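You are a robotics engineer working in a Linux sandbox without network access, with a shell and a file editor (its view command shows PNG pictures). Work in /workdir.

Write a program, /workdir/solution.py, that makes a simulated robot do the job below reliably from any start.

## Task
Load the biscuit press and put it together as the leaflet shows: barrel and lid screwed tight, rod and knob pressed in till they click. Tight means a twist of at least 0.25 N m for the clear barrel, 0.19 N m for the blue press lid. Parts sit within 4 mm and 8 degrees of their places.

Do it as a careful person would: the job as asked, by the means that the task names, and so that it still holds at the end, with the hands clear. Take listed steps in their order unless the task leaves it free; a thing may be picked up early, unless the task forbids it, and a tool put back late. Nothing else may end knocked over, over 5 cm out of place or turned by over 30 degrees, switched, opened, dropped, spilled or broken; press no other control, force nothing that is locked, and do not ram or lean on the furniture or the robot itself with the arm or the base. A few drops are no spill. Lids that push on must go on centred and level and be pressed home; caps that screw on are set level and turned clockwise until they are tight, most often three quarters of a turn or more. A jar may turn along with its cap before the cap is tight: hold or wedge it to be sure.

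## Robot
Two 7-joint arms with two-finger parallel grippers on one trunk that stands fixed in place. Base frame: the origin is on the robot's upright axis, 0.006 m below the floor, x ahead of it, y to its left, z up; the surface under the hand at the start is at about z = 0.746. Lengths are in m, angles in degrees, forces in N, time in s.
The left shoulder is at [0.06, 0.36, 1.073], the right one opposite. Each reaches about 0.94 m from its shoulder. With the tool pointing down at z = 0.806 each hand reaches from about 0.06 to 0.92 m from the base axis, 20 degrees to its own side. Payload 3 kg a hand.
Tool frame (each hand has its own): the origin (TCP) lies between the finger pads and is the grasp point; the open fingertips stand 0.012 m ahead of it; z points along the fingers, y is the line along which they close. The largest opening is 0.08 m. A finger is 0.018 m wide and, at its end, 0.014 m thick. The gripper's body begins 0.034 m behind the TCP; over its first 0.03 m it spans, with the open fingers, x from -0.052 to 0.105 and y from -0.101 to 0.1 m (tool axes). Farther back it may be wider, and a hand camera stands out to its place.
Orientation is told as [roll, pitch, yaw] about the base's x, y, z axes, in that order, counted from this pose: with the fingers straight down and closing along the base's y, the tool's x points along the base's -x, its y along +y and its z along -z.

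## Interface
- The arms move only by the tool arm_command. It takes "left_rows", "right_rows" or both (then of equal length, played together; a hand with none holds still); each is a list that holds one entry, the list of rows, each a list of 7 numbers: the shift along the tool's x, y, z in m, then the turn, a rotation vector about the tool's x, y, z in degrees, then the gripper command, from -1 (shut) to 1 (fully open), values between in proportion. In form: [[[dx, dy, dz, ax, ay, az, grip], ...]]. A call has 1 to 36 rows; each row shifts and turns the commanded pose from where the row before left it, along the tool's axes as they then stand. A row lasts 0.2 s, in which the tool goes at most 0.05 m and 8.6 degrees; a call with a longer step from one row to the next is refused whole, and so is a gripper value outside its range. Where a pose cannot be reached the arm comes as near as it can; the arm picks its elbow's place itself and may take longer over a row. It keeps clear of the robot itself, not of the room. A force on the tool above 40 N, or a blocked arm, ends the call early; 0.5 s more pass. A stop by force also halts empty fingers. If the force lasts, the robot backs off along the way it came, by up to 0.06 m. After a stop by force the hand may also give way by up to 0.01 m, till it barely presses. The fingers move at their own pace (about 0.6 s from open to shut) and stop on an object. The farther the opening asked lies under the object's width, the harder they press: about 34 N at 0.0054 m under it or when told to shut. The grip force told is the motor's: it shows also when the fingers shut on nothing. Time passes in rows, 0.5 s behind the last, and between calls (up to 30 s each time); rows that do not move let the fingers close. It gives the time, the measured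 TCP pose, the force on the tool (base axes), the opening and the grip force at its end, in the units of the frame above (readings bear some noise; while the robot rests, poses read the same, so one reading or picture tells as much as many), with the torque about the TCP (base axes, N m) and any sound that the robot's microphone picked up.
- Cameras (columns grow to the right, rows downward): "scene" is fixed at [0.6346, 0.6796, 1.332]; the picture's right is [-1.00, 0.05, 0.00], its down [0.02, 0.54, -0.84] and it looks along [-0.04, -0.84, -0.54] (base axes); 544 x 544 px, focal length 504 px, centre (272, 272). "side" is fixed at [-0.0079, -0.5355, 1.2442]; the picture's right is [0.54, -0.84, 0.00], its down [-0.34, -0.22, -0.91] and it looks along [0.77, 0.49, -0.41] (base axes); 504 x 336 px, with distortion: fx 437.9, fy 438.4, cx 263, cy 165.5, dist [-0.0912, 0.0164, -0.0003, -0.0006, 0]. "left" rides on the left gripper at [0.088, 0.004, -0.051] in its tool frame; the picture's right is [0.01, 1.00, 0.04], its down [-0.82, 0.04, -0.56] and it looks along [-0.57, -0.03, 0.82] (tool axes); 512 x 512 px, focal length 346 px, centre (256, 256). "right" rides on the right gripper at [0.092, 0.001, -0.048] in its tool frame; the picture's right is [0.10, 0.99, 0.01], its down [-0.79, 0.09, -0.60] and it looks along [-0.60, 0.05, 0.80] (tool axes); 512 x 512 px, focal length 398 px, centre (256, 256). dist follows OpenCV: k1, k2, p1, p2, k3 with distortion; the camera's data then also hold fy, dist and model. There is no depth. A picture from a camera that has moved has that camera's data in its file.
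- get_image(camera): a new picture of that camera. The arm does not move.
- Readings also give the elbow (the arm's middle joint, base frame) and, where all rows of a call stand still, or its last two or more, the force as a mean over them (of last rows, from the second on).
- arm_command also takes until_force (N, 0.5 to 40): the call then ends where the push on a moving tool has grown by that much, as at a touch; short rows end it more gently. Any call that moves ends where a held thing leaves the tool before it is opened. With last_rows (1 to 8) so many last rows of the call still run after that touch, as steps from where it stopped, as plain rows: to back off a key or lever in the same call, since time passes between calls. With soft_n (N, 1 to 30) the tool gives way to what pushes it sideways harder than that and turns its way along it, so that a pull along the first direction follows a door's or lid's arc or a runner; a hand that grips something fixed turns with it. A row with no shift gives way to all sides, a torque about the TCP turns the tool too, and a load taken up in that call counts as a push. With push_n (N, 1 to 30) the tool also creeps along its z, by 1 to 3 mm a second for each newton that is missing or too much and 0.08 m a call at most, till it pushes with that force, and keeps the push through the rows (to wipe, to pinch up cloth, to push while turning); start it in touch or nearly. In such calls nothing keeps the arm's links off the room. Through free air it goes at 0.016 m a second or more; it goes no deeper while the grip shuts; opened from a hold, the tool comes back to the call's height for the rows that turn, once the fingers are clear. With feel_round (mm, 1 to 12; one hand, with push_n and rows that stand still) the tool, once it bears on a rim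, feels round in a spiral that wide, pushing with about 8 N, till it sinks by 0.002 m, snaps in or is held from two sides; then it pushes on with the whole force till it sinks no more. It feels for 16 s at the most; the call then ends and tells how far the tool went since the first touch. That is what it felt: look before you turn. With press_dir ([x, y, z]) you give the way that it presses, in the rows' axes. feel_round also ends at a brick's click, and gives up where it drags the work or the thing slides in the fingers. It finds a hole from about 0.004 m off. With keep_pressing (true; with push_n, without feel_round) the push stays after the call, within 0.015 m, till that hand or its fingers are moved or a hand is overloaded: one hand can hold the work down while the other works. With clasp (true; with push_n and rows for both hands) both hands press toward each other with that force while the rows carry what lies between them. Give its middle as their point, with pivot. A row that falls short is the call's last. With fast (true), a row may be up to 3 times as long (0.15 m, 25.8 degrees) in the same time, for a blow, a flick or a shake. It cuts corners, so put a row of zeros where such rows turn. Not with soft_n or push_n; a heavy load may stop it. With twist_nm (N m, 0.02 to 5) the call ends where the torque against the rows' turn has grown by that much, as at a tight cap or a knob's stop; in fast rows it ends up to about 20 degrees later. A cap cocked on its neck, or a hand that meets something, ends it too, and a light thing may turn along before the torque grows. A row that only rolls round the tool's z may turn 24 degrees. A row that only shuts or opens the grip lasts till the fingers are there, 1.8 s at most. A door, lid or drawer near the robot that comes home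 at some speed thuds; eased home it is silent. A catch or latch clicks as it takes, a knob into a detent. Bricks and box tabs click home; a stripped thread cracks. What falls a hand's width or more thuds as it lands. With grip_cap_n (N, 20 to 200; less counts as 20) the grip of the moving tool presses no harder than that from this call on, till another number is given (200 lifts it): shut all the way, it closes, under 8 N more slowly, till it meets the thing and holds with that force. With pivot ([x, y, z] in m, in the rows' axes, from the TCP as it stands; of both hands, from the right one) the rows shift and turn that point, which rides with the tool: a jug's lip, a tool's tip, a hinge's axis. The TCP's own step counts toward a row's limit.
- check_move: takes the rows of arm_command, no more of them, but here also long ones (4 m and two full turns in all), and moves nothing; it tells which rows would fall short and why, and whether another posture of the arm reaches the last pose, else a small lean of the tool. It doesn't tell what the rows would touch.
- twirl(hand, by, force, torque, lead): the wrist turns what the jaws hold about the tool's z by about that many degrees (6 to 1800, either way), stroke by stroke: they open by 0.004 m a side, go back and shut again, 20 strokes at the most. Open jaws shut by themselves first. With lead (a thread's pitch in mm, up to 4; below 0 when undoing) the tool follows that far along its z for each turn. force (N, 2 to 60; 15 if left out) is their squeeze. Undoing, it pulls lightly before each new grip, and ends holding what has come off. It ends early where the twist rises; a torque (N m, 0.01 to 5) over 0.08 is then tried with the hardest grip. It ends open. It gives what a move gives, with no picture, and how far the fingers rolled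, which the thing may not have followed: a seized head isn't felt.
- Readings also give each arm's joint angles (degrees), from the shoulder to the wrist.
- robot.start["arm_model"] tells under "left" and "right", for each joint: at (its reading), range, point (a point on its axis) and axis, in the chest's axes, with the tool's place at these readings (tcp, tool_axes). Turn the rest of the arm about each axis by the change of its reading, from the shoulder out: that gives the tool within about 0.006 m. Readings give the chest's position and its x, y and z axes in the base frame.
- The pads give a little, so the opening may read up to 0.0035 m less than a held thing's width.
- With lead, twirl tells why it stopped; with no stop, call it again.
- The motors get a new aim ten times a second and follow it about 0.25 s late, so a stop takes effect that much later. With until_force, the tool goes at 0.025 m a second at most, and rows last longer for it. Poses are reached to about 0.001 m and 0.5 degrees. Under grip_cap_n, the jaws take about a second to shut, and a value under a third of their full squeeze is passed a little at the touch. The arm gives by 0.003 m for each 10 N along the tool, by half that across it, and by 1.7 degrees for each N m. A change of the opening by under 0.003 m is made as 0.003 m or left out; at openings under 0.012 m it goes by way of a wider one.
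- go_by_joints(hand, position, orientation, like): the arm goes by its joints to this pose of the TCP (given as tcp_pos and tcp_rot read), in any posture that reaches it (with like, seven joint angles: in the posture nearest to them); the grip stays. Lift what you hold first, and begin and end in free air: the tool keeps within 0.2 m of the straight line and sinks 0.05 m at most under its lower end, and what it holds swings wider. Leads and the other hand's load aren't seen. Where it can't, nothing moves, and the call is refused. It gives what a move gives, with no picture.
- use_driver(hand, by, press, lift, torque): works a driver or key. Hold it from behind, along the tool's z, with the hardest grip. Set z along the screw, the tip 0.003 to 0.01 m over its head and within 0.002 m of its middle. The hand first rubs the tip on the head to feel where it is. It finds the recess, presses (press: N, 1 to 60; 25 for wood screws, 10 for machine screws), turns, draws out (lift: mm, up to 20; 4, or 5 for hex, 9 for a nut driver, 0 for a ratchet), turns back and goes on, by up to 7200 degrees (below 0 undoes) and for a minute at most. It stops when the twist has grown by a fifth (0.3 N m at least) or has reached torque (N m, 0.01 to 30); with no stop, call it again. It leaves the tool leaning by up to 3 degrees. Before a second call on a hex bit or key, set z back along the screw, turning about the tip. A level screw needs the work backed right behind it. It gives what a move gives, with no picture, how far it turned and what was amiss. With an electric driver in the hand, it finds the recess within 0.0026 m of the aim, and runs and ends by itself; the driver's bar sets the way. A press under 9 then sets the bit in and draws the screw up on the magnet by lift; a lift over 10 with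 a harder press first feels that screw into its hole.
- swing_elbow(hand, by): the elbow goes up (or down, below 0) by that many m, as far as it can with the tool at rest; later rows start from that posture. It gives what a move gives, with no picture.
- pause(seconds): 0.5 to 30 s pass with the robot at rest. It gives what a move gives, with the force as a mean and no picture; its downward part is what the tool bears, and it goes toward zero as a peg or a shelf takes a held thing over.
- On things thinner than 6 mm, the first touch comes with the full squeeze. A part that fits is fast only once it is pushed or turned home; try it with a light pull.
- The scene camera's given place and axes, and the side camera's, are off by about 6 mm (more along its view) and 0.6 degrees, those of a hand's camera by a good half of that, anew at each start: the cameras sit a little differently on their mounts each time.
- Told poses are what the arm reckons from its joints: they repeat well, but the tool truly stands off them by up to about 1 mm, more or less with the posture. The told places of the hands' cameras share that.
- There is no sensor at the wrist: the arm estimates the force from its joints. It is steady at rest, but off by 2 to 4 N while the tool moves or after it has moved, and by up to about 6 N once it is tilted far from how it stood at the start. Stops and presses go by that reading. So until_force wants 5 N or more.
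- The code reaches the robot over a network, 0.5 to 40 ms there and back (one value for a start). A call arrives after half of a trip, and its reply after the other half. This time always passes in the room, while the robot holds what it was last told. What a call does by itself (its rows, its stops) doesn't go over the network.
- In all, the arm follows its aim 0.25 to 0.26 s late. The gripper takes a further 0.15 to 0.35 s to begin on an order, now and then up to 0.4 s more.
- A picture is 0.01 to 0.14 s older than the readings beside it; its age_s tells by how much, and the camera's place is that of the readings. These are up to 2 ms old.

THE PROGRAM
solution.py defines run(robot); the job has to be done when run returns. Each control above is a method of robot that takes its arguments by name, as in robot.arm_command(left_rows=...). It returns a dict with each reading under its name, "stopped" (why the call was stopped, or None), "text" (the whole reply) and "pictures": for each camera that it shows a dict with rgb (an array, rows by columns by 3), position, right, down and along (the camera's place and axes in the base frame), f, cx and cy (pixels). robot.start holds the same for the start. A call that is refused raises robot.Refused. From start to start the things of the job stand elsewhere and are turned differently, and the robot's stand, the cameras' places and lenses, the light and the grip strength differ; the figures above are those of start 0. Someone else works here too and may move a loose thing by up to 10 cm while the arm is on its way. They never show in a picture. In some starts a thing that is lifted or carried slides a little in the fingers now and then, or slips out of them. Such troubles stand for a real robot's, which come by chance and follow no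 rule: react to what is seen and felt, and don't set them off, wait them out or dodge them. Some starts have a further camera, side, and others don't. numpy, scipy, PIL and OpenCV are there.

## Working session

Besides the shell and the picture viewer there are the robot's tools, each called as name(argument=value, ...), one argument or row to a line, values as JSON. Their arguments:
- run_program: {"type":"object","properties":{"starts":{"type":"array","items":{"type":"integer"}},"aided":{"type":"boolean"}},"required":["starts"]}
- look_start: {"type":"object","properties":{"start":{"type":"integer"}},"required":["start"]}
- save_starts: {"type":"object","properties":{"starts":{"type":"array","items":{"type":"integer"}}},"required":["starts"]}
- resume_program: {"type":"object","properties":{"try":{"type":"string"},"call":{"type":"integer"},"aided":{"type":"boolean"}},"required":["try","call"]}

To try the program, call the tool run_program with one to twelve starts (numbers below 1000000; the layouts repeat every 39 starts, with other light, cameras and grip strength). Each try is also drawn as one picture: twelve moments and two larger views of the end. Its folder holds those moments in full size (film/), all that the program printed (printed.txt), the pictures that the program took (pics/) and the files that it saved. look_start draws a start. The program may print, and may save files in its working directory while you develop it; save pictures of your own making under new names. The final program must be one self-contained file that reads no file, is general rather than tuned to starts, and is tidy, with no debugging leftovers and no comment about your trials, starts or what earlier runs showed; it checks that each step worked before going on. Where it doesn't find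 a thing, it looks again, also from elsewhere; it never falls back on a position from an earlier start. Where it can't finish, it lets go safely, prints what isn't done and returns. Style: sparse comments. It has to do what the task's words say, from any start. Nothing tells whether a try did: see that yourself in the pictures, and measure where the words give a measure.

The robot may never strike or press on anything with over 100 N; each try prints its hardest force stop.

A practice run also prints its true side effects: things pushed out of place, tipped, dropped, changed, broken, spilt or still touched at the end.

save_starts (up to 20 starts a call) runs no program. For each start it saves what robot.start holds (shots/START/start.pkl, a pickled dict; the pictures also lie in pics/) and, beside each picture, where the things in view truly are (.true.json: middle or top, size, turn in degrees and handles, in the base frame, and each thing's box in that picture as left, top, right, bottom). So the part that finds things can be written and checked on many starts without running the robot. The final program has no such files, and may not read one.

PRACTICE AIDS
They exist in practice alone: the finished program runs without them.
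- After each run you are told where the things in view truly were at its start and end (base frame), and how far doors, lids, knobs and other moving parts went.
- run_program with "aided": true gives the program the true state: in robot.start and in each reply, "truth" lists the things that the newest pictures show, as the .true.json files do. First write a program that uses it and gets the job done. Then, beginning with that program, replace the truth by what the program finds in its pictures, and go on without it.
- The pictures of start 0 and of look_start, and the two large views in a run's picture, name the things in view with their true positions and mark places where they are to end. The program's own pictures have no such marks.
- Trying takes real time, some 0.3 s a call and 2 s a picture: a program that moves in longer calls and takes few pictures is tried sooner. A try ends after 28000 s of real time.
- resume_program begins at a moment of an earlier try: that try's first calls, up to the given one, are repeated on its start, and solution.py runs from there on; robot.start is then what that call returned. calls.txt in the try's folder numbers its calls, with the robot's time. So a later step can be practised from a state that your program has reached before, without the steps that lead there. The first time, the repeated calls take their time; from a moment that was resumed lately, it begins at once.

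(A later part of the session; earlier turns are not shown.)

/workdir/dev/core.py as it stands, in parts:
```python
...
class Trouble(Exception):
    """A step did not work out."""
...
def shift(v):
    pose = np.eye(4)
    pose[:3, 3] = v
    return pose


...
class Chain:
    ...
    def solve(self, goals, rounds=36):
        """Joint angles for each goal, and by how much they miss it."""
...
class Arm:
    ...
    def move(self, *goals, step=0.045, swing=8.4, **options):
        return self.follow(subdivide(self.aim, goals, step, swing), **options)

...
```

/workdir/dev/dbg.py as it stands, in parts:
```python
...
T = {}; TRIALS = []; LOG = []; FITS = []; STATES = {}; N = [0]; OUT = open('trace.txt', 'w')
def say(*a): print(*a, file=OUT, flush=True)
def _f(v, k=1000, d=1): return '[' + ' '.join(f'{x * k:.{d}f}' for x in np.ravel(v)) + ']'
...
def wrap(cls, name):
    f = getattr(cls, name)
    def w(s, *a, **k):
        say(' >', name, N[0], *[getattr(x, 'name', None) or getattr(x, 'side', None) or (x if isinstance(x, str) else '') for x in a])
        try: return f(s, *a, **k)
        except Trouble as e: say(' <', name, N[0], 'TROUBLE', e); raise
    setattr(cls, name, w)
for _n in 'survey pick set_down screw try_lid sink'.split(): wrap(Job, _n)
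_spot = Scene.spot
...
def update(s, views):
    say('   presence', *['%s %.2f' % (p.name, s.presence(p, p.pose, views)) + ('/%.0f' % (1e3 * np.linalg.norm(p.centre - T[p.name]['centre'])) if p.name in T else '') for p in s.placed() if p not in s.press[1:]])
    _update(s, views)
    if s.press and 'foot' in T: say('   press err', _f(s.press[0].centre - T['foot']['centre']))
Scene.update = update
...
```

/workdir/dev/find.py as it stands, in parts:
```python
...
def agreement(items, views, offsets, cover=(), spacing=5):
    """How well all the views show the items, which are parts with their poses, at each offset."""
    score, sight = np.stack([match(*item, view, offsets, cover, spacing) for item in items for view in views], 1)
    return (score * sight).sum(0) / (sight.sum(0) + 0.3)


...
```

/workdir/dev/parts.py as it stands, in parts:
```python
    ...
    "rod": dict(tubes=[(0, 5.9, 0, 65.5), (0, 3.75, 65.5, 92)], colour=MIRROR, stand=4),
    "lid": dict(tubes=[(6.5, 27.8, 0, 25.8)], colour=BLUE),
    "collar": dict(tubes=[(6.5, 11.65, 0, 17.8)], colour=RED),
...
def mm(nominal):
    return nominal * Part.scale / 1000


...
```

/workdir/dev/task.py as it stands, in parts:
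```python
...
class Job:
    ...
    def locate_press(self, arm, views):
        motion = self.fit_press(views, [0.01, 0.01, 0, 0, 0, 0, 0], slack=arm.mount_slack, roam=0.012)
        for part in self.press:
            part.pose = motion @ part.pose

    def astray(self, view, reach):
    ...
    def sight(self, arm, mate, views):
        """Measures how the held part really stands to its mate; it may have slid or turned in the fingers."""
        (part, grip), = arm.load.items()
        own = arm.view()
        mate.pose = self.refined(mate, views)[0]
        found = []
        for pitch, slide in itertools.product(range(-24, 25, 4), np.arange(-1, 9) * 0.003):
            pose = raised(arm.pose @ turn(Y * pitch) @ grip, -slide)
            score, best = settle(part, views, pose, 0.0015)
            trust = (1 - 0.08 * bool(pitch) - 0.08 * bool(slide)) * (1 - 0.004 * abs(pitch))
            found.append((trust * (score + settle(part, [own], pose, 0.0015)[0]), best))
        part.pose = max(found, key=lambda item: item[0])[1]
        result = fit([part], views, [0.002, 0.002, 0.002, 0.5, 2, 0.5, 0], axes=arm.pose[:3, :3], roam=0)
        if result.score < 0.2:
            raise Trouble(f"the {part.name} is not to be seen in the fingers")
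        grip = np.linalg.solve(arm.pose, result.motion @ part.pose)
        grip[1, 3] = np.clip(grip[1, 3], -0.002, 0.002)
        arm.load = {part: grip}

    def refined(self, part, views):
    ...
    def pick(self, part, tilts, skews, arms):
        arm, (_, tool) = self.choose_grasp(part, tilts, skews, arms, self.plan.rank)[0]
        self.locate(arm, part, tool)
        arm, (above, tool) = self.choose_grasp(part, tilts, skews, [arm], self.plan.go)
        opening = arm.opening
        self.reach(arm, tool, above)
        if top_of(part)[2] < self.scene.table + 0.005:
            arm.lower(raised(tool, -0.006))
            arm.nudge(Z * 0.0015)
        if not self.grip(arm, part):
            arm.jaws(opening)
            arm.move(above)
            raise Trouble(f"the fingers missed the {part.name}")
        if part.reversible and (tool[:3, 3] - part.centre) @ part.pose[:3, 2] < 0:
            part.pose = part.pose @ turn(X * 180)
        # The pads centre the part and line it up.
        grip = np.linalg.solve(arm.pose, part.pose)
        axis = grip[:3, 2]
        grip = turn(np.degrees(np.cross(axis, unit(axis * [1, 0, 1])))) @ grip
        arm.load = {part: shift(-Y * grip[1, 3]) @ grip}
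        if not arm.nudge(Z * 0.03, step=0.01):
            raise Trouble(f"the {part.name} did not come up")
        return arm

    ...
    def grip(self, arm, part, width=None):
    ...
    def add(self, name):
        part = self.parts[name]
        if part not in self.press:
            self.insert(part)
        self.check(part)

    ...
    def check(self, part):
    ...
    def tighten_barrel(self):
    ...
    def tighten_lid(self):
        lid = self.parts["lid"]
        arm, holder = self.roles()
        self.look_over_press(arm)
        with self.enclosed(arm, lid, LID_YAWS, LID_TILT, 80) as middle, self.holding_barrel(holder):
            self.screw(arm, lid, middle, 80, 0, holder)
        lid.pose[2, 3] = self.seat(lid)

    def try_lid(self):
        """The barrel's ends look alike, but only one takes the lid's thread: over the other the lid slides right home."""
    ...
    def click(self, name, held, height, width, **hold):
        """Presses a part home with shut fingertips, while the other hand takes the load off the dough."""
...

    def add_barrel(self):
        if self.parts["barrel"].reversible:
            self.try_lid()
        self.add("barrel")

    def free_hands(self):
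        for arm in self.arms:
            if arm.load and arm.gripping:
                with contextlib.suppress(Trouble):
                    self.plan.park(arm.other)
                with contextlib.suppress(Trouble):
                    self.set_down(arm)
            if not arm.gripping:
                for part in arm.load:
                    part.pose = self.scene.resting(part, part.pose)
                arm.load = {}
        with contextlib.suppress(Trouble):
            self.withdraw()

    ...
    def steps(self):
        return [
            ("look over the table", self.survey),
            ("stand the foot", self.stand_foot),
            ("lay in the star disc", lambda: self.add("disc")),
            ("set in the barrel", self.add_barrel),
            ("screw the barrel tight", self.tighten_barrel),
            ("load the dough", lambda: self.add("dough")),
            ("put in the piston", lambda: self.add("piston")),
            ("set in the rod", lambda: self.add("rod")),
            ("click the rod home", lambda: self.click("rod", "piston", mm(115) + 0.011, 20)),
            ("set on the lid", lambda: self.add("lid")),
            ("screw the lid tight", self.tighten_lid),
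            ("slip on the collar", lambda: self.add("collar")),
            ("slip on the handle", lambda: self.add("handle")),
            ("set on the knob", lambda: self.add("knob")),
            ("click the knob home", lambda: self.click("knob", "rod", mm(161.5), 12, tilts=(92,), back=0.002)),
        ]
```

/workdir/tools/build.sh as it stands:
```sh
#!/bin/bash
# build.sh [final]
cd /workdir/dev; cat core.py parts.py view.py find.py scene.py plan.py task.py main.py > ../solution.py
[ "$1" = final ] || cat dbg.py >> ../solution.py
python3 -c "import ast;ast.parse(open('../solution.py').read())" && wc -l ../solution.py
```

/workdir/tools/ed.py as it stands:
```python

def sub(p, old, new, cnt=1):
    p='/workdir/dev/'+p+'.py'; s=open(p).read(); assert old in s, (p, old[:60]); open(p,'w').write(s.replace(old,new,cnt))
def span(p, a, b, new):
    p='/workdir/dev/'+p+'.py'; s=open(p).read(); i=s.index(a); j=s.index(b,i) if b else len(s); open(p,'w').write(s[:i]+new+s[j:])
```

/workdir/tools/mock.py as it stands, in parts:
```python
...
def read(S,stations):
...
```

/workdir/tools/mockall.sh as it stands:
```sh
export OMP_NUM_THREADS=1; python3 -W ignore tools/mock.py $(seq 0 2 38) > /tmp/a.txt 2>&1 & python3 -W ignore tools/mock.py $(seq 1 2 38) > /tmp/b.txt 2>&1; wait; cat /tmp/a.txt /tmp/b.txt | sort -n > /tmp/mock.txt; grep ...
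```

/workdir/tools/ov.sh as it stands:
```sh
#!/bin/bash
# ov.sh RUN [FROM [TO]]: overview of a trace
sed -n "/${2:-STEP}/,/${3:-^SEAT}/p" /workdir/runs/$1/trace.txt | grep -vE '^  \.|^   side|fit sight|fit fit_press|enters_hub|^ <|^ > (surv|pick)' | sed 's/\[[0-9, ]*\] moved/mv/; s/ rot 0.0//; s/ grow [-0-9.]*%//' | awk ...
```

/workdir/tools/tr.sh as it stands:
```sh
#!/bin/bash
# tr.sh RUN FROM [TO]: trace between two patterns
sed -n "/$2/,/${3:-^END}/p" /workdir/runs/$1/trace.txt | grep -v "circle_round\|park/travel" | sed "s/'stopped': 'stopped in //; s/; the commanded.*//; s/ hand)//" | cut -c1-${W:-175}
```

```bash
cd /workdir && cp -r dev dev_bak8 && cat > /tmp/e.py <<'EOF'
exec(open('/workdir/tools/ed.py').read())
sub('parts','[(6.5, 27.8, 0, 25.8)]','[(6.5, 27.8, 21.8, 25.8), (0, 28.7, 0, 21.8)]')
sub('task','''        grip = np.linalg.solve(arm.pose, result.motion @ part.pose)
        grip[1, 3] = np.clip(grip[1, 3], -0.002, 0.002)
        arm.load = {part: grip}
''','''        # Over a millimetre or two the reckoning is as good as the pictures, and the pads allow no more than that.
        seen = np.linalg.solve(arm.pose, result.motion @ part.pose)
        slid = seen[:3, 3] - grip[:3, 3]
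        slid[1] = np.clip(slid[1], -0.0012, 0.0012)
        seen[:3, 3] = grip[:3, 3] + slid * np.interp(np.abs(slid), [0.0015, 0.003], [0.45, 1])
        arm.load = {part: seen}
''')
sub('task','''            arm.move(above)
            raise Trouble(f"the fingers missed the {part.name}")''','''            arm.move(above)
            self.scene.mistakes[part].append(part.centre)
            raise Trouble(f"the fingers missed the {part.name}")''')
span('task','    def add_barrel(self):','    def free_hands','''    def fit_barrel(self):
        if self.parts["barrel"].reversible:
            self.try_lid()
        self.add("barrel")
        self.tighten_barrel()

    def fit_rod(self):
        self.add("rod")
        self.click("rod", "piston", mm(115) + 0.011, 20)

    def fit_lid(self):
        self.add("lid")
        self.tighten_lid()

    def fit_knob(self):
        self.add("knob")
        self.click("knob", "rod", mm(161.5), 12, tilts=(92,), back=0.002)
        self.check(self.parts["knob"])

''')
span('task','            ("set in the barrel"','        ]\n','''            ("screw in the barrel", self.fit_barrel),
            ("load the dough", lambda: self.add("dough")),
            ("put in the piston", lambda: self.add("piston")),
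            ("click in the rod", self.fit_rod),
            ("screw on the lid", self.fit_lid),
            ("slip on the collar", lambda: self.add("collar")),
            ("slip on the handle", lambda: self.add("handle")),
            ("click on the knob", self.fit_knob),
''')
sub('scene','''        for part in self.press:
            part.pose = shift(max(found, key=lambda item: item[0])[1]) @ part.pose
''','''        score, offset = max(found, key=lambda item: item[0])
        if score < 0.15:
            raise Trouble("the press is not to be seen")
        for part in self.press:
            part.pose = shift(offset) @ part.pose
''')
sub('dbg',"for _n in 'survey pick set_down screw try_lid sink'.split(): wrap(Job, _n)","for _n in 'survey pick set_down screw try_lid sink click tighten_lid tighten_barrel'.split(): wrap(Job, _n)")
sub('dbg',"say('   press err', _f(s.press[0].centre - T['foot']['centre']))","say('   press err', _f(s.press[0].centre - T['foot']['centre']), 'score %.2f' % agreement([(p, p.pose) for p in s.press if p.name in ('foot', 'dough', 'lid')], views, np.zeros((1, 3)))[0])")
EOF
python3 /tmp/e.py && tools/build.sh && sed -n '/def steps/,$p' dev/task.py && cat tools/mock.py | head -80
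```

```text
1826 ../solution.py
    def steps(self):
        return [
            ("look over the table", self.survey),
            ("stand the foot", self.stand_foot),
            ("lay in the star disc", lambda: self.add("disc")),
            ("screw in the barrel", self.fit_barrel),
            ("load the dough", lambda: self.add("dough")),
            ("put in the piston", lambda: self.add("piston")),
            ("click in the rod", self.fit_rod),
            ("screw on the lid", self.fit_lid),
            ("slip on the collar", lambda: self.add("collar")),
            ("slip on the handle", lambda: self.add("handle")),
            ("click on the knob", self.fit_knob),
        ]


"""Kinematic dry run of the planner on the true layouts."""
import pickle,sys,time,traceback; sys.path.insert(0,'tools')
from tab import truth
for f in 'core parts view find scene plan task main'.split(): exec(compile(open(f'dev/{f}.py').read(),f'dev/{f}.py','exec'))
cv2.setNumThreads(1)
class Mock:
    def __init__(s,st):
        s.start=st; s.r={k:v for k,v in st.items() if k not in('pictures',)}; s.r['stopped']=None; s.t=0; s.calls=0; s.pics=0; s.w={}
        s.p={h:tool_pose(st[h+'_tcp_pos']) for h in('left','right')}
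    def get_image(s,camera): s.pics+=1; return s.start
    def arm_command(s,**a):
        h='left' if 'left_rows' in a else 'right'; s.calls+=1; s.t+=.5
        assert 1<=len(a[h+'_rows'][0])<=36
        for r in a[h+'_rows'][0]:
            assert np.linalg.norm(r[:3])<=.05 and np.linalg.norm(r[3:6])<=(24 if np.abs(r[:5]).max()<1e-6 else 8.6),r
            s.p[h]=s.p[h]@shift(r[:3])@turn(r[3:6]); s.t+=.2
        s.r=dict(s.r); s.r[h+'_tcp_pos']=s.p[h][:3,3]; s.r[h+'_tcp_rot']=Rotation.from_matrix((s.p[h]@turn(Y*180))[:3,:3]).as_euler('xyz',degrees=True)
        s.r[h+'_gripper_width']=max((r[6]+1)*.04,s.w.get(h,0)); s.r[h+'_finger_force']=5; s.r['heard']='snap'
        if (r[6]+1)*.04>s.w.get(h,0)+.002: s.w[h]=0
        return s.r
def short(n): return 'dough' if 'dough' in n else n.split()[-1]
def read(S,stations):
    S.table=zt; Part.scale=k; pts=[np.zeros((0,3))]
    for n,t in TT.items():
        if short(n) in SHAPES and 'biscuit' not in n:
            S.parts[short(n)].pose=shift(t['centre'])@turn(Z*t['yaw'])@(turn(Y*90) if short(n)=='barrel' else np.eye(4)); continue
        a,b,c=t['size']; g=np.stack(np.meshgrid(np.arange(-a/2,a/2+.004,.007),np.arange(-b/2,b/2+.004,.007),[0.]),-1).reshape(-1,3); P=shift([*t['centre'][:2],0])@turn(Z*t['yaw'])
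        g[:,2]=t['foot_top_z'][1]-zt
        if 'leaflet' in n: g[:,2]=np.minimum(c,(g[:,1]*np.sign(P[0,1])+b/2)*1.96)
        if max(a,b)<.6: pts.append(apply(P,g))
    S.clutter=np.concatenate(pts); C=np.array([t['centre'] for t in TT.values()]); nn=min(circle(np.arange(-18,19.)),key=lambda n:np.ptp(C@n)); S.bare=(S.CELLS@nn>(C@nn).min()-.2)&(abs(S.CELLS[:,1])<.6)
Scene.read=read
fit=lambda *a,**k: Fit(np.eye(4),0,np.zeros(6),1,1)
settle=lambda part,views,pose,*a,**k: (1,pose)
_l=Arm.lower
def lower(a,goal):
    who=traceback.extract_stack()[-2]
    if who.name=='try_lid': goal=raised(goal,.008 if '0.006' in who.line else .005 if st%4<2 else .011)
    return _l(a,goal)
Arm.lower=lower
Job.touch_table=lambda s,spot:None
_v=Planner.watch
def vantage(s,arm,point,bearing):
    _v(s,arm,point,bearing); t=arm.pose; e=apply(t,arm.eye)-point; sw=round((heading(e)-bearing+180)%360-180); r=round(100*np.hypot(*e[:2])); sl=round(np.degrees(np.arctan2(e[2],np.hypot(*e[:2])))); out.append('<'+(f's{sw}' if sw else '')+(f'r{r}' if r>24 else '')+(f'e{sl}' if sl!=26 else '')+'>'); return t
Planner.watch=vantage
_g=Job.grip
def grip(s,arm,part,width=None): M.w[arm.side]=mm(width or FITTINGS[part.name].width); return _g(s,arm,part,width)
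Job.grip=grip
def screw(s,arm,part,middle,span,turned=0,holder=None):
    r=s.plan.room(arm,[turn(Z*a,part.centre)@middle for a in np.linspace(-span/2,span/2,9)],OPEN,s.press)[0]; out.append(f'screw{r.min()*1000:.0f}'); arm.move(turn(Z*-span/2,part.centre)@middle); grip(s,arm,part); return .006*(turned==0)
Job.screw=screw
_p=Job.pick
def pick(s,part,*a):
    arm=_p(s,part,*a); t=np.degrees(np.arcsin(-arm.pose[2,0]*-1)); r=s.plan.room(arm,raised(arm.pose,-.03),arm.width+.008,[part])[0][0]
    out.append(f"{part.name[:3]}{arm.side[0].upper()}{'' if abs(t)<1 else round(t)}"+(f'({r*1000:.0f})' if r<.004 else '')); return arm
Job.pick=pick
_t=Planner.travel
def travel(s,arm,goal,opening=None):
    try: _t(s,arm,goal,opening)
    except Cramped:
        e=lambda p:np.round([*p[:3,3]*1000,*Rotation.from_matrix((p@turn(Y*180))[:3,:3]).as_euler('xyz',degrees=True)]).astype(int)
        print('   ',st,arm.side,e(arm.pose),e(goal),''.join('!' if r<-.5 else 'x' if r<=0 else '.' for r in s.room(arm,[arm.pose,*s.route(arm,goal,max(arm.pose[2,3],goal[2,3])+.15,True,.15)],max(arm.width,arm.opening),stretch=.008)[0])); raise
Planner.travel=travel
for st in map(int,sys.argv[1:]):
    TT=truth(st); zt=TT['press foot']['foot_top_z'][0] if 'press foot' in TT else TT['blue press lid']['foot_top_z'][0]; k=TT['clear barrel']['size'][2]/.1
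    M=Mock(pickle.load(open(f'shots/{st}/start.pkl','rb'))); job=Job(M); out=[]; t0=time.time()
    for name,step in job.steps():
        try: step()
        except Trouble as e: out.append(f'FAIL[{name}: {e} @{[f.name for f in traceback.extract_tb(e.__traceback__)][-4:-1]}]'); break
    print(st,np.round(job.parts["foot"].centre[:2],2),*out,f'| {M.t:.0f}s {M.calls}c {M.pics}p cpu{time.time()-t0:.0f}',flush=True)
```

```bash
cd /workdir && timeout 575 bash tools/mockall.sh; wc -l /tmp/a.txt /tmp/b.txt
```

```text
14 [ 0.47 -0.01] fooR(4) disL barR FAIL[screw in the barrel: there is no free way for the hand @['withdraw', 'park', 'travel']] | 214s 153c 60p cpu8
17 [0.46 0.02] fooR40(4) disL barL-14(4) FAIL[screw in the barrel: there is no free way for the hand @['withdraw', 'park', 'travel']] | 223s 155c 60p cpu9
25 [0.48 0. ] fooL(3) disL barL(4) FAIL[screw in the barrel: there is no free way for the hand @['withdraw', 'park', 'travel']] | 218s 154c 60p cpu8
37 [0.48 0. ] fooR disR barR(4) FAIL[screw in the barrel: there is no free way for the hand @['withdraw', 'park', 'travel']] | 215s 153c 60p cpu7
   90 /tmp/a.txt
   88 /tmp/b.txt
  178 total
```

run_program(
  starts=[138,143,146,147,148,149],
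  aided=true,
)

```text
start 138: the program ran to its end; ended at 1727 s after 1152 calls; force stops 0; side effects: none; picture: runs/044_start138/film.png
truly, at the start (base frame, m): press foot middle [0.816, -0.078, 0.746], turned 21.0 degrees; star disc middle [0.583, -0.031, 0.765], turned -74.0 degrees; chilled dough log middle [0.749, -0.008, 0.772], turned -40.0 degrees; white piston middle [0.69, -0.486, 0.747], turned -96.0 degrees; red dosing collar middle [0.62, -0.334, 0.743], turned 111.0 degrees; black cross handle middle [0.483, -0.388, 0.742], turned -98.0 degrees; clear barrel middle [0.693, -0.22, 0.757], turned 16.0 degrees; piston rod middle [0.556, -0.098, 0.782], turned -169.0 degrees; blue press lid middle [0.528, -0.452, 0.746], turned -6.0 degrees; blue end knob middle [0.587, -0.255, 0.743], turned -39.0 degrees; parts holder middle [0.569, -0.062, 0.749], turned -110.0 degrees; biscuit fence middle [0.778, 0.086, 0.757], turned -83.0 degrees; biscuit fence middle [0.767, 0.179, 0.757], turned -83.0 degrees; biscuit chimney middle [0.704, 0.298, 0.752], turned -106.0 degrees; red lollipop middle [0.836, 0.074, 0.771], turned -83.0 degrees; biscuit rack middle [0.801, 0.136, 0.742], turned -83.0 degrees
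truly, at the end (base frame, m): press foot middle [0.471, 0.008, 0.746], turned -59.0 degrees; star disc middle [0.471, 0.007, 0.747], turned -126.0 degrees; chilled dough log middle [0.47, 0.007, 0.787], turned 31.0 degrees; white piston middle [0.47, 0.008, 0.839], turned -41.0 degrees; red dosing collar middle [0.471, 0.008, 0.869], turned -175.0 degrees; black cross handle middle [0.47, 0.008, 0.908], turned 179.0 degrees; clear barrel middle [0.471, 0.008, 0.796], turned -177.0 degrees; piston rod middle [0.47, 0.008, 0.881], turned -105.0 degrees; blue press lid middle [0.471, 0.008, 0.847], turned -145.0 degrees; blue end knob middle [0.47, 0.008, 0.925], turned 37.0 degrees
Could not screw in the barrel: the barrel is not where it was seen

start 143: the program ran to its end; ended at 1111 s after 796 calls; force stops 0; side effects: none; picture: runs/044_start143/film.png
truly, at the start (base frame, m): press foot middle [0.681, 0.048, 0.746], turned 25.0 degrees; star disc middle [0.571, 0.071, 0.764], turned -129.0 degrees; chilled dough log middle [0.557, 0.29, 0.771], turned -86.0 degrees; white piston middle [0.535, -0.177, 0.747], turned -54.0 degrees; red dosing collar middle [0.772, -0.028, 0.743], turned -59.0 degrees; black cross handle middle [0.721, -0.096, 0.742], turned 162.0 degrees; clear barrel middle [0.813, 0.095, 0.757], turned 22.0 degrees; piston rod middle [0.541, 0.01, 0.781], turned -3.0 degrees; blue press lid middle [0.654, -0.304, 0.746], turned -55.0 degrees; blue end knob middle [0.691, 0.204, 0.743], turned 36.0 degrees; parts holder middle [0.559, 0.043, 0.749], turned -118.0 degrees; biscuit chimney middle [0.654, 0.398, 0.753], turned -49.0 degrees; biscuit fence middle [0.771, 0.281, 0.759], turned -88.0 degrees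; red lollipop middle [0.831, 0.262, 0.774], turned -88.0 degrees; biscuit fence middle [0.768, 0.38, 0.759], turned -88.0 degrees; biscuit rack middle [0.799, 0.331, 0.743], turned -88.0 degrees
truly, at the end (base frame, m): press foot middle [0.414, -0.03, 0.746], turned -48.0 degrees; star disc middle [0.414, -0.03, 0.747], turned 52.0 degrees; chilled dough log middle [0.546, 0.276, 0.771], turned -86.0 degrees; white piston middle [0.535, -0.177, 0.747], turned -54.0 degrees; red dosing collar middle [0.772, -0.028, 0.743], turned -59.0 degrees; black cross handle middle [0.721, -0.096, 0.742], turned 162.0 degrees; clear barrel middle [0.414, -0.03, 0.795], turned 88.0 degrees; piston rod middle [0.541, 0.01, 0.781], turned -3.0 degrees; blue press lid middle [0.423, 0.147, 0.746], turned 133.0 degrees; blue end knob middle [0.691, 0.204, 0.743], turned 36.0 degrees; biscuit chimney middle [0.654, 0.398, 0.753], turned -49.0 degrees
Could not load the dough: there is no free way for the hand
Could not load the dough: the dough is not where it was seen
Could not load the dough: the dough is not to be seen in the fingers
Could not load the dough: the dough is not where it was seen
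Not done: load the dough, put in the piston, click in the rod, screw on the lid, slip on the collar, slip on the handle, click on the knob

start 146: the program ran to its end; ended at 1062 s after 917 calls; force stops 0; side effects: none; picture: runs/044_start146/film.png
truly, at the start (base frame, m): press foot middle [0.667, 0.01, 0.743], turned -1.0 degrees; star disc middle [0.648, 0.287, 0.764], turned -75.0 degrees; chilled dough log middle [0.404, 0.119, 0.772], turned -115.0 degrees; white piston middle [0.573, 0.125, 0.745], turned -177.0 degrees; red dosing collar middle [0.666, 0.068, 0.74], turned 169.0 degrees; black cross handle middle [0.752, 0.059, 0.739], turned -66.0 degrees; clear barrel middle [0.774, 0.311, 0.755], turned -69.0 degrees; piston rod middle [0.678, 0.223, 0.783], turned -11.0 degrees; blue press lid middle [0.815, -0.057, 0.744], turned -67.0 degrees; blue end knob middle [0.735, -0.133, 0.74], turned -35.0 degrees; biscuit chimney middle [0.542, 0.461, 0.748], turned -41.0 degrees; red lollipop middle [0.676, 0.436, 0.768], turned -83.0 degrees; biscuit fence middle [0.617, 0.447, 0.754], turned -83.0 degrees; parts holder middle [0.659, 0.261, 0.747], turned -63.0 degrees; biscuit tree middle [0.668, 0.503, 0.769], turned -83.0 degrees; biscuit fence middle [0.606, 0.541, 0.754], turned -83.0 degrees
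truly, at the end (base frame, m): press foot middle [0.573, 0.274, 0.76], turned 7.0 degrees; star disc middle [0.571, 0.282, 0.759], turned -173.0 degrees; chilled dough log middle [0.404, 0.119, 0.772], turned -115.0 degrees; white piston middle [0.573, 0.125, 0.745], turned -177.0 degrees; red dosing collar middle [0.666, 0.068, 0.74], turned 169.0 degrees; black cross handle middle [0.752, 0.059, 0.739], turned -66.0 degrees; clear barrel middle [0.565, 0.336, 0.76], turned -173.0 degrees; piston rod middle [0.678, 0.223, 0.783], turned -11.0 degrees; blue press lid middle [0.481, 0.247, 0.744], turned -111.0 degrees; blue end knob middle [0.735, -0.133, 0.74], turned -35.0 degrees; biscuit chimney middle [0.542, 0.461, 0.748], turned -41.0 degrees; biscuit fence middle [0.617, 0.447, 0.754], turned -83.0 degrees; red lollipop middle [0.676, 0.436, 0.768], turned -83.0 degrees; biscuit fence middle [0.606, 0.541, 0.754], turned -83.0 degrees; biscuit tree middle [0.668, 0.503, 0.769], turned -83.0 degrees; biscuit rack middle [0.64, 0.498, 0.739], turned -83.0 degrees
Could not lay in the star disc: the disc slipped out of the fingers
Could not screw in the barrel: the press is not where it was
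Could not screw in the barrel: there is no room for the hand
Could not screw in the barrel: there is no room for the hand
Could not screw in the barrel: the barrel is not where it was seen
Not done: screw in the barrel, load the dough, put in the piston, click in the rod, screw on the lid, slip on the collar, slip on the handle, click on the knob

start 147: the program ran to its end; ended at 1398 s after 1141 calls; force stops 0; side effects: none; picture: runs/044_start147/film.png
truly, at the start (base frame, m): press foot middle [0.715, -0.257, 0.747], turned -127.0 degrees; star disc middle [0.703, 0.106, 0.765], turned 83.0 degrees; chilled dough log middle [0.788, 0.074, 0.772], turned 91.0 degrees; white piston middle [0.553, -0.28, 0.748], turned -158.0 degrees; red dosing collar middle [0.554, -0.133, 0.743], turned -77.0 degrees; black cross handle middle [0.84, -0.169, 0.743], turned 68.0 degrees; clear barrel middle [0.798, -0.007, 0.757], turned 167.0 degrees; piston rod middle [0.684, 0.045, 0.782], turned -162.0 degrees; blue press lid middle [0.791, -0.415, 0.747], turned 64.0 degrees; blue end knob middle [0.773, -0.211, 0.744], turned 99.0 degrees; red lollipop middle [0.8, 0.196, 0.772], turned -92.0 degrees; biscuit fence middle [0.745, 0.217, 0.758], turned -92.0 degrees; parts holder middle [0.696, 0.08, 0.75], turned -109.0 degrees; biscuit chimney middle [0.667, 0.315, 0.754], turned -83.0 degrees; biscuit tree middle [0.802, 0.263, 0.773], turned -92.0 degrees; biscuit fence middle [0.748, 0.309, 0.758], turned -92.0 degrees
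truly, at the end (base frame, m): press foot middle [0.481, -0.002, 0.747], turned -153.0 degrees; star disc middle [0.481, -0.002, 0.748], turned 41.0 degrees; chilled dough log middle [0.483, -0.004, 0.786], turned -47.0 degrees; white piston middle [0.481, -0.003, 0.837], turned -83.0 degrees; red dosing collar middle [0.554, -0.133, 0.743], turned -77.0 degrees; black cross handle middle [0.84, -0.169, 0.743], turned 68.0 degrees; clear barrel middle [0.481, -0.002, 0.796], turned -65.0 degrees; piston rod middle [0.684, 0.045, 0.782], turned -163.0 degrees; blue press lid middle [0.791, -0.414, 0.747], turned 65.0 degrees; blue end knob middle [0.773, -0.211, 0.744], turned 99.0 degrees; biscuit chimney middle [0.667, 0.315, 0.754], turned -83.0 degrees
Could not screw in the barrel: the barrel is not where it was seen
Could not load the dough: there is no free way for the hand
Could not click in the rod: the rod cannot be taken
Could not click in the rod: the rod cannot be taken
Could not click in the rod: the rod cannot be taken
Could not click in the rod: the rod cannot be taken
Not done: click in the rod, screw on the lid, slip on the collar, slip on the handle, click on the knob

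start 148: the program ran to its end; ended at 1639 s after 1120 calls; force stops 0; side effects: none; picture: runs/044_start148/film.png
truly, at the start (base frame, m): press foot middle [0.618, 0.143, 0.755], turned 154.0 degrees; star disc middle [0.449, 0.232, 0.775], turned 120.0 degrees; chilled dough log middle [0.765, 0.404, 0.782], turned -173.0 degrees; white piston middle [0.603, 0.275, 0.756], turned -145.0 degrees; red dosing collar middle [0.661, 0.035, 0.751], turned 48.0 degrees; black cross handle middle [0.675, -0.081, 0.75], turned -157.0 degrees; clear barrel middle [0.688, 0.178, 0.766], turned -61.0 degrees; piston rod middle [0.471, 0.164, 0.793], turned -114.0 degrees; blue press lid middle [0.485, -0.116, 0.755], turned 89.0 degrees; blue end knob middle [0.76, 0.239, 0.752], turned 146.0 degrees; parts holder middle [0.46, 0.204, 0.758], turned -76.0 degrees; red lollipop middle [0.669, 0.418, 0.782], turned -108.0 degrees; biscuit fence middle [0.618, 0.456, 0.767], turned -108.0 degrees; biscuit chimney middle [0.565, 0.584, 0.76], turned -40.0 degrees; biscuit tree middle [0.691, 0.486, 0.783], turned -108.0 degrees
truly, at the end (base frame, m): press foot middle [0.478, 0.001, 0.755], turned 110.0 degrees; star disc middle [0.477, 0.001, 0.756], turned 46.0 degrees; chilled dough log middle [0.477, 0.002, 0.798], turned 108.0 degrees; white piston middle [0.478, 0.001, 0.852], turned 132.0 degrees; red dosing collar middle [0.478, 0.001, 0.884], turned -29.0 degrees; black cross handle middle [0.478, 0.001, 0.925], turned 179.0 degrees; clear barrel middle [0.478, 0.001, 0.808], turned -85.0 degrees; piston rod middle [0.478, 0.001, 0.897], turned 162.0 degrees; blue press lid middle [0.478, 0.001, 0.861], turned 174.0 degrees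; blue end knob middle [0.478, 0.001, 0.943], turned 65.0 degrees; biscuit fence middle [0.618, 0.456, 0.767], turned -108.0 degrees; red lollipop middle [0.669, 0.418, 0.782], turned -108.0 degrees; parts holder middle [0.46, 0.204, 0.758], turned -76.0 degrees; biscuit fence middle [0.649, 0.55, 0.767], turned -108.0 degrees; biscuit tree middle [0.691, 0.486, 0.783], turned -108.0 degrees; biscuit rack middle [0.662, 0.494, 0.751], turned -108.0 degrees
Could not screw on the lid: the lid is not where it was seen
Could not screw on the lid: the lid slipped out of the fingers

start 149: the program ran to its end; ended at 1396 s after 879 calls; force stops 0; side effects: none; picture: runs/044_start149/film.png
truly, at the start (base frame, m): press foot middle [0.712, -0.052, 0.746], turned -100.0 degrees; star disc middle [0.666, 0.187, 0.768], turned 51.0 degrees; chilled dough log middle [0.753, 0.186, 0.776], turned -54.0 degrees; white piston middle [0.752, -0.218, 0.748], turned 149.0 degrees; red dosing collar middle [0.676, -0.29, 0.743], turned -124.0 degrees; black cross handle middle [0.458, -0.292, 0.741], turned -135.0 degrees; clear barrel middle [0.864, 0.12, 0.759], turned -123.0 degrees; piston rod middle [0.623, 0.116, 0.787], turned -135.0 degrees; blue press lid middle [0.587, -0.121, 0.747], turned -158.0 degrees; blue end knob middle [0.794, -0.014, 0.743], turned -72.0 degrees; parts holder middle [0.646, 0.153, 0.75], turned -122.0 degrees; biscuit chimney middle [0.632, 0.379, 0.753], turned -58.0 degrees; biscuit fence middle [0.833, 0.255, 0.757], turned -67.0 degrees; biscuit fence middle [0.795, 0.344, 0.757], turned -67.0 degrees
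truly, at the end (base frame, m): press foot middle [0.481, 0.0, 0.746], turned -110.0 degrees; star disc middle [0.48, 0.0, 0.747], turned 102.0 degrees; chilled dough log middle [0.481, 0.001, 0.792], turned -138.0 degrees; white piston middle [0.482, 0.0, 0.851], turned -136.0 degrees; red dosing collar middle [0.482, 0.0, 0.884], turned -49.0 degrees; black cross handle middle [0.481, 0.001, 0.928], turned -179.0 degrees; clear barrel middle [0.481, 0.0, 0.803], turned -68.0 degrees; piston rod middle [0.482, 0.0, 0.898], turned 150.0 degrees; blue press lid middle [0.481, 0.0, 0.86], turned -110.0 degrees; blue end knob middle [0.482, 0.0, 0.948], turned 3.0 degrees; biscuit chimney middle [0.632, 0.379, 0.753], turned -58.0 degrees
```

```bash
cd /workdir && grep -hE '^    (14|17|25|37) ' /tmp/a.txt /tmp/b.txt | cut -c1-170 | tail -8; W=150 tools/ov.sh 044_start143 'STEP.*dough' | head -60
```

```text
    14 right [772  10 790  -8   0 139] [ 586   65  795 -113   90    0] ...........................................xxx!!!!
    14 right [ 471   99  853 -113   90    0] [ 428 -425 1089    0   21    0] .....xxxxx............................
    17 left [743  16 792  16 -14   3] [ 553  -46  797    0   75 -105] ...........................................xxxxxxx
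    17 left [ 439  -83  860    0   75 -105] [ 426  432 1095    0   18    0] ....xxxxx............................
    25 left [ 800  254  799    0    0 -137] [519  -9 804 105  90   0] ............................................xxx
    25 left [431 -91 857 105  90   0] [ 431  430 1092    0   19    0] ......xxx............................
    37 right [794 -43 795  -8   0 111] [ 633   37  800 -128   90    0] .................................................x
    37 right [ 526   91  859 -128   90    0] [ 418 -436 1088    0   27    0] ......xxx..............................
STEP 445 load the dough
  fit locate dough mv [-2.9 -4.4 -1.7] err [-2.3 2.4 -1.2] tilt 0 score 0.78 0.82
FAILED 462 load the dough Cramped('there is no free way for the hand') ['add', 'insert', 'present', 'go']
 > set_down 462 left
   presence foot 0.55/2 dough 0.00/349 piston 0.69/4 rod 0.29/5 lid 0.76/3 collar 0.67/4 handle 0.62/5 knob 0.58/7
   spot dough [543 278 772] z1.0 0 score 0.61 rival 0.32 err [-3 3 1] tilt 0
   press err [-0.1 2.3 0.1] score 0.54
STEP 534 load the dough
  fit locate dough mv [9.8 -2.5 -0.4] rot 3.1 err [16.0 5.2 67.2] tilt 0 score 0.06 0.03
FAILED 540 load the dough Trouble('the dough is not where it was seen') ['add', 'insert', 'take', 'pick', 'locate']
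   presence foot 0.54/2 dough 0.11/10 piston 0.69/4 rod 0.31/5 lid 0.75/3 collar 0.69/4 handle 0.60/5 knob 0.66/7
   spot dough [545 275 772] z1.0 0 score 0.68 rival 0.32 err [-1 0 1] tilt 0
   press err [-0.1 2.3 0.1] score 0.54
STEP 651 load the dough
  fit locate dough mv [0.3 -0.4 -0.7] err [-0.1 0.3 -0.2] tilt 0 score 0.77 0.79
  fit refined barrel mv [0.3 0.3 0.1] err [-0.3 0.2 0.2] tilt 0  score 0.63 0.63
FAILED 678 load the dough Trouble('the dough is not to be seen in the fingers') ['add', 'insert', 'present', 'sight', 'sight']
   presence foot 0.58/1 dough 0.25/332 piston 0.72/4 rod 0.29/5 lid 0.77/3 collar 0.70/4 handle 0.62/5 knob 0.62/7
   spot dough [540 -2 752] z0.0 0 score 0.41 rival 0.33 err [-6 -278 -19] tilt 0
   press err [-0.5 2.8 0.1] score 0.56
STEP 788 load the dough
  fit locate dough mv [-0.7 -0.7 -1.6] rot -0.3 err [-4.5 -279.4 -20.2] tilt 0 score 0.27 0.23
FAILED 794 load the dough Trouble('the dough is not where it was seen') ['add', 'insert', 'take', 'pick', 'locate']
END t 1110 k 0.9338 table 0.7344 cpu 275
SEAT foot [0 0 -0] disc [0 0 0] barrel [0 0 -0]
```

```bash
cd /workdir && W=150 tools/ov.sh 044_start146 'STEP.*disc' | head -60; echo; W=190 tools/ov.sh 044_start147 'STEP.*barrel' | grep -E 'FAILED|spot|STEP' | head -20
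```

```text
STEP 168 lay in the star disc
  fit locate disc mv [0.4 2.2 -0.0] err [-1.4 0.2 1.0] tilt 0 score 0.83 0.87
FAILED 180 lay in the star disc Trouble('the disc slipped out of the fingers') ['add', 'insert', 'present', 'go', 'travel', 'follow']
   presence foot 0.65/1 disc 0.09/39 barrel 0.53/2 dough 0.73/1 piston 0.73/2 rod 0.16/54 lid 0.76/3 collar 0.69/1 handle 0.61/3 knob 0.72/3
   spot disc [602 218 732] z1.0 0 score 0.74 rival 0.49 err [-2 3 0] tilt 0
   press err [-0.9 -0.1 1.0] score 0.70
STEP 289 lay in the star disc
  fit locate disc mv [-0.4 0.4 0.2] err [-0.8 0.9 0.5] tilt 0 score 0.84 0.86
  SIGHT disc shift [-0.2 -0.5 0.1] turn [0.1 -0.3 0.0] relerr [-0.1 0.6 -0.3] blind [0.1 1.1 -0.4] tilt 0
 > sink 318 left  
  fit refined disc mv [0.1 0.1 -0.1] err [-0.4 -0.3 0.0] tilt 0  score 0.74 0.78
STEP 330 screw in the barrel
 > try_lid 330
  fit locate barrel mv [0.7 2.3 -0.0] rot -0.2 err [-0.7 0.8 0.9] tilt 90 score 0.56 0.58
 > set_down 341 left 
  fit locate lid mv [0.7 -0.8 -0.2] err [-1.7 0.6 0.3](old) tilt 0 score 0.82 0.78
  fit locate lid mv [0.3 -0.1 -0.1] err [-1.4 0.6 0.2](old) tilt 0 score 0.81 0.79
 > set_down 371 left
  fit locate lid mv [0.3 -1.2 -0.4] err [-335.0 304.9 -0.1](old) tilt 0 score 0.81 0.82
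  SIGHT lid shift [-0.3 0.5 0.4] turn [-0.0 0.7 -0.0]
 > set_down 423 left 
  fit locate barrel mv [0.5 -0.3 0.2] err [-1.5 0.0 0.4](old) tilt 180 score 0.64 0.67
 > set_down 441 left
  fit locate barrel mv [2.7 3.5 0.7] rot 0.2 err [1.1 -2.6 0.3] tilt 90 score 0.41 0.37
 > set_down 456 left
  fit locate barrel mv [-1.3 -2.2 0.3] err [-0.5 -1.4 0.5] tilt 0 score 0.65 0.68
  SIGHT barrel shift [-0.3 -0.5 0.1] turn [0.2 -0.1 0.0] relerr [0.3 1.4 0.3] blind [0.7 1.9 0.2] tilt 0
 > sink 488 left  
FAILED 546 screw in the barrel Trouble('the press is not where it was') ['fit_barrel', 'add', 'insert', 'present', 'side_views', 'locate_press', 'fit_
 > set_down 547 left
   presence foot 0.03/352 barrel 0.52/23 dough 0.72/1 piston 0.73/2 rod 0.15/54 lid 0.76/1 collar 0.70/1 handle 0.62/3 knob 0.72/3
   press err [-49.1 -228.8 0.8] score 0.25
STEP 662 screw in the barrel
  fit locate barrel mv [2.2 -3.1 5.6] err [-0.5 -1.5 -17.2] tilt 0 score 0.49 0.48
FAILED 672 screw in the barrel Cramped('there is no room for the hand') ['fit_barrel', 'add', 'insert', 'present', 'go', 'rank']
 > set_down 672 left
   presence foot 0.33/185 barrel 0.49/23 dough 0.64/1 piston 0.68/2 rod 0.20/54 lid 0.71/1 collar 0.69/1 handle 0.61/3 knob 0.72/3
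   press err [-164.1 -99.8 0.8] score 0.28
STEP 789 screw in the barrel
  fit locate barrel mv [1.5 -0.1 5.9] err [-0.2 -1.0 -16.8] tilt 0 score 0.52 0.54
FAILED 799 screw in the barrel Cramped('there is no room for the hand') ['fit_barrel', 'add', 'insert', 'present', 'go', 'rank']
 > set_down 799 left
   presence foot 0.21/236 barrel 0.05/108 dough 0.75/1 piston 0.74/2 rod 0.15/54 lid 0.77/1 collar 0.71/1 handle 0.63/3 knob 0.71/3
   spot barrel [575 128 783] z1.0 0 score 0.38 rival 0.35 err [10 -209 23] tilt 90
   press err [-160.6 -154.8 -16.2] score 0.25
STEP 909 screw in the barrel
  fit locate barrel mv [0.3 -6.0 0.5] err [7.7 -211.6 23.8] tilt 90 score 0.24 0.25
FAILED 915 screw in the barrel Trouble('the barrel is not where it was seen') ['fit_barrel', 'add', 'insert', 'take', 'pick', 'locate']
END t 1062 k 1.0484 table 0.7308 cpu 190
SEAT foot [0 0 16]90 disc [-2 8 14]90

STEP 206 screw in the barrel
FAILED 213 screw in the barrel Trouble('the barrel is not where it was seen') ['fit_barrel', 'try_lid', 'take', 'pick', 'locate']
   spot barrel [730 -35 758] z0.0 0 score 0.44 rival 0.24 err [2 0 1] tilt 90
STEP 322 screw in the barrel
STEP 547 load the dough
FAILED 602 load the dough Cramped('there is no free way for the hand') ['add', 'insert', 'present', 'side_views', 'watch', 'go']
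STEP 718 load the dough
STEP 764 put in the piston
STEP 806 click in the rod
FAILED 807 click in the rod Trouble('the rod cannot be taken') ['fit_rod', 'add', 'insert', 'take']
STEP 915 click in the rod
FAILED 915 click in the rod Trouble('the rod cannot be taken') ['fit_rod', 'add', 'insert', 'take']
STEP 1025 click in the rod
FAILED 1031 click in the rod Trouble('the rod cannot be taken') ['fit_rod', 'add', 'insert', 'take']
STEP 1140 click in the rod
FAILED 1140 click in the rod Trouble('the rod cannot be taken') ['fit_rod', 'add', 'insert', 'take']
```

```bash
cd /workdir && tools/tr.sh 044_start143 'STEP 445' 'survey' | cut -c1-170; tools/tr.sh 044_start147 'STEP 547' 'survey' | cut -c1-150 | grep -v '^   side' | awk 'NR<8 || NR>22'
```

```text
STEP 445 load the dough
 > pick 447 dough   
  . 448 go/travel l 12 718 [557.7 333.1 873.1] [-30 0 -0] F [-0 0 -0] Tz 0.12 -0.01 w 79.9 0.0  
  fit locate dough [450, 453] moved [-2.9 -4.4 -1.7] rot 0.0 err [-2.3 2.4 -1.2] tilt 0 grow -1.0% score 0.78 0.82
  . 454 go/travel l 6 724 [555.3 294.9 834.0] [0 40 75] F [-0 2 -1] Tz 0.27 0.0 w 51.9 0.2  
  . 455 reach/trim l 8 726 [555.7 294.8 796.5] [-0 40 75] F [-1 1 -1] Tz 0.36 0.02 w 51.9 0.1  
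  . 456 grip/jaws l 1 727 [555.7 294.8 796.5] [-0 40 75] F [-1 1 -1] Tz 0.35 0.03 w 39.1 0.0  
  . 457 grip/jaws l 1 728 [555.7 294.8 796.6] [-0 40 75] F [-1 1 -1] Tz 0.33 0.04 w 32.9 2.9  
  . 458 pick/grip l 4 729 [555.7 294.8 796.6] [-0 40 75] F [-1 1 -1] Tz 0.33 0.03 w 32.8 2.1  
  . 459 pick/grip l 4 731 [555.7 294.8 796.6] [-0 40 75] F [-1 1 -0] Tz 0.34 0.03 w 32.8 2.0  
  . 460 pick/grip l 4 732 [555.7 294.8 796.6] [-0 40 75] F [-1 1 -0] Tz 0.33 0.03 w 32.8 1.9  
  . 461 pick/grip l 4 733 [555.7 294.8 796.6] [-0 40 75] F [-1 1 -0] Tz 0.32 0.05 w 32.8 1.8  
  . 462 pick/nudge l 3 734 [555.6 294.5 826.5] [-0 40 75] F [-2 1 -3] Tz 0.2 0.05 w 32.8 1.7  
FAILED 462 load the dough Cramped('there is no free way for the hand') ['add', 'insert', 'present', 'go']
 > set_down 462 left
 < set_down 462 TROUBLE there is no free way for the hand
 > survey 462
STEP 547 load the dough
 > pick 549 dough   
  . 550 go/travel l 18 807 [789.6 71.1 859.3] [-0 -0 -105] F [-1 -0 -0] Tz 0.0 -0.15 w 79.6 0.1  
  fit locate dough [552, 555] moved [-2.4 0.2 -0.7] rot 0.0 err [0.4 -0.6 0.1] tilt 0 grow -0.3% score 0.78 0.81
  . 556 go/travel l 1 812 [788.2 73.4 833.3] [0 -0 -15] F [1 -1 -1] Tz 0.15 -0.07 w 51.7 0.2  
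  . 557 reach/trim l 7 814 [788.8 73.7 799.4] [0 -0 -15] F [0 -1 -0] Tz -0.04 -0.1 w 51.7 0.1  
  . 558 grip/jaws l 1 815 [788.9 73.7 799.3] [0 -0 -15] F [1 -1 -0] Tz -0.04 -0.1 w 38.8 0.1  
  . 574 pick/grip l 4 834 [789.6 73.4 801.8] [0 -0 -15] F [0 -0 1] Tz 0.02 -0.12 w 23.0 12.9  
  . 575 pick/grip l 4 836 [789.2 73.5 800.8] [0 -0 -15] F [2 0 -1] Tz -0.03 -0.11 w 26.8 0.8  
  . 576 grip/jaws l 1 838 [789.2 73.4 800.8] [0 -0 -15] F [2 0 -1] Tz -0.03 -0.11 w 31.7 0.1  
  . 577 grip/jaws l 1 839 [789.2 73.5 800.7] [0 -0 -15] F [2 0 -1] Tz -0.03 -0.12 w 25.6 2.7  
  . 578 pick/grip l 4 840 [789.2 73.5 800.7] [0 -0 -15] F [2 0 -1] Tz -0.03 -0.11 w 25.6 1.9  
  . 579 pick/grip l 4 841 [789.2 73.5 800.7] [0 -0 -15] F [2 0 -1] Tz -0.03 -0.12 w 25.6 2.0  
  . 580 pick/grip l 4 843 [789.2 73.5 800.7] [0 -0 -15] F [2 0 -1] Tz -0.03 -0.11 w 25.6 2.2  
  . 581 pick/grip l 4 844 [789.2 73.5 800.7] [0 -0 -15] F [2 0 -1] Tz -0.03 -0.12 w 25.6 2.0  
  . 582 pick/nudge l 3 845 [789.4 74.0 830.9] [0 -0 -15] F [0 -0 -3] Tz -0.05 -0.12 w 25.6 1.8  
  . 583 travel/travel l 24 851 [597.4 26.5 835.9] [-0 -0 -75] F [0 -2 -1] Tz 0.0 -0.06 w 25.6 2.2  
  . 584 go/travel l 13 854 [481.3 -2.9 938.2] [-0 -0 -75] F [0 -1 -1] Tz 0.04 -0.07 w 25.6 2.0  
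  . 585 go/travel r 18 859 [573.7 -66.0 943.9] [0 -26 145] F [-3 1 3] Tz -0.06 0.11 w 79.4 0.0  
  . 588 go/travel r 6 863 [517.8 -108.5 943.8] [-0 -26 108] F [-2 1 1] Tz 0.04 0.03 w 79.4 0.0  
  . 591 go/travel r 6 867 [505.9 -108.8 943.4] [-0 -27 102] F [-1 1 -0] Tz -0.09 0.0 w 79.4 0.0 !! {'right hand out of reach, approached as f': 'row 2
  . 592 go/travel r 6 868 [505.9 -108.9 943.3] [-0 -27 102] F [-2 1 -0] Tz 0.0 -0.01 w 79.4 0.0 !! {'right hand out of reach, approached as f': 'row 1
  . 593 go/travel r 6 869 [505.9 -108.9 943.3] [-0 -27 102] F [-2 1 -0] Tz 0.01 0.0 w 79.4 0.1 !! {'right hand out of reach, approached as f': 'row 1 
  . 594 go/travel r 6 869 [505.9 -108.9 943.3] [-0 -27 102] F [-2 1 -0] Tz 0.01 0.0 w 79.4 0.0 !! {'right hand out of reach, approached as f': 'row 1 
  . 595 go/travel r 6 870 [505.9 -108.9 943.3] [-0 -27 102] F [-2 1 -1] Tz 0.01 0.0 w 79.4 0.0 !! {'right hand out of reach, approached as f': 'row 1 
  . 596 go/travel r 6 871 [505.9 -108.9 943.3] [-0 -27 102] F [-2 1 -1] Tz 0.01 0.01 w 79.4 0.0 !! {'right hand out of reach, approached as f': 'row 1
  . 597 go/travel r 6 872 [505.9 -108.9 943.3] [-0 -27 102] F [-2 1 -0] Tz 0.01 0.0 w 79.4 0.0 !! {'right hand out of reach, approached as f': 'row 1 
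  . 598 go/travel r 6 872 [505.9 -108.9 943.3] [-0 -27 102] F [-2 1 -0] Tz 0.01 0.01 w 79.4 0.0 !! {'right hand out of reach, approached as f': 'row 1
  . 599 go/travel r 6 873 [505.9 -108.9 943.3] [-0 -27 102] F [-2 1 -0] Tz 0.01 0.01 w 79.4 0.1 !! {'right hand out of reach, approached as f': 'row 1
  . 600 go/travel r 1 874 [505.9 -108.9 943.3] [-0 -27 102] F [-2 1 -0] Tz 0.01 0.01 w 79.4 0.1 !! {'right hand out of reach, approached as f': 'row 1
  . 601 go/travel r 6 875 [505.9 -108.9 943.3] [-0 -27 102] F [-2 1 -0] Tz 0.01 0.0 w 79.4 0.0 !! {'right hand out of reach, approached as f': 'row 1 
  . 602 go/travel r 6 876 [505.9 -108.9 943.3] [-0 -27 102] F [-2 1 -0] Tz 0.01 0.0 w 79.4 0.1 !! {'right hand out of reach, approached as f': 'row 1 
FAILED 602 load the dough Cramped('there is no free way for the hand') ['add', 'insert', 'present', 'side_views', 'watch', 'go']
 > set_down 603 left
  . 604 go/travel l 20 884 [496.6 246.9 830.3] [0 -0 -75] F [1 -1 -1] Tz -0.05 -0.05 w 25.6 1.9  
  . 605 lower/trim l 16 888 [496.6 246.7 807.9] [-0 -1 -75] F [0 -1 -1] Tz 0.03 -0.03 w 26.0 3.8 !! {row 14 (left:'} 
  . 606 lower/nudge l 3 889 [496.6 246.5 806.2] [-0 -1 -75] F [-1 -1 2] Tz 0.18 -0.03 w 25.8 3.3  
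  . 607 lower/trim l 4 890 [496.1 247.0 800.0] [0 -0 -75] F [2 -1 0] Tz 0.14 -0.06 w 25.8 2.6  
  . 608 release/jaws l 1 891 [496.0 246.9 798.5] [0 -0 -75] F [1 -1 -0] Tz 0.12 -0.07 w 39.9 0.1  
  . 609 release/nudge l 3 892 [495.8 247.4 837.6] [0 -0 -75] F [0 -2 -0] Tz -0.02 -0.14 w 39.9 0.1  
 > survey 610
```

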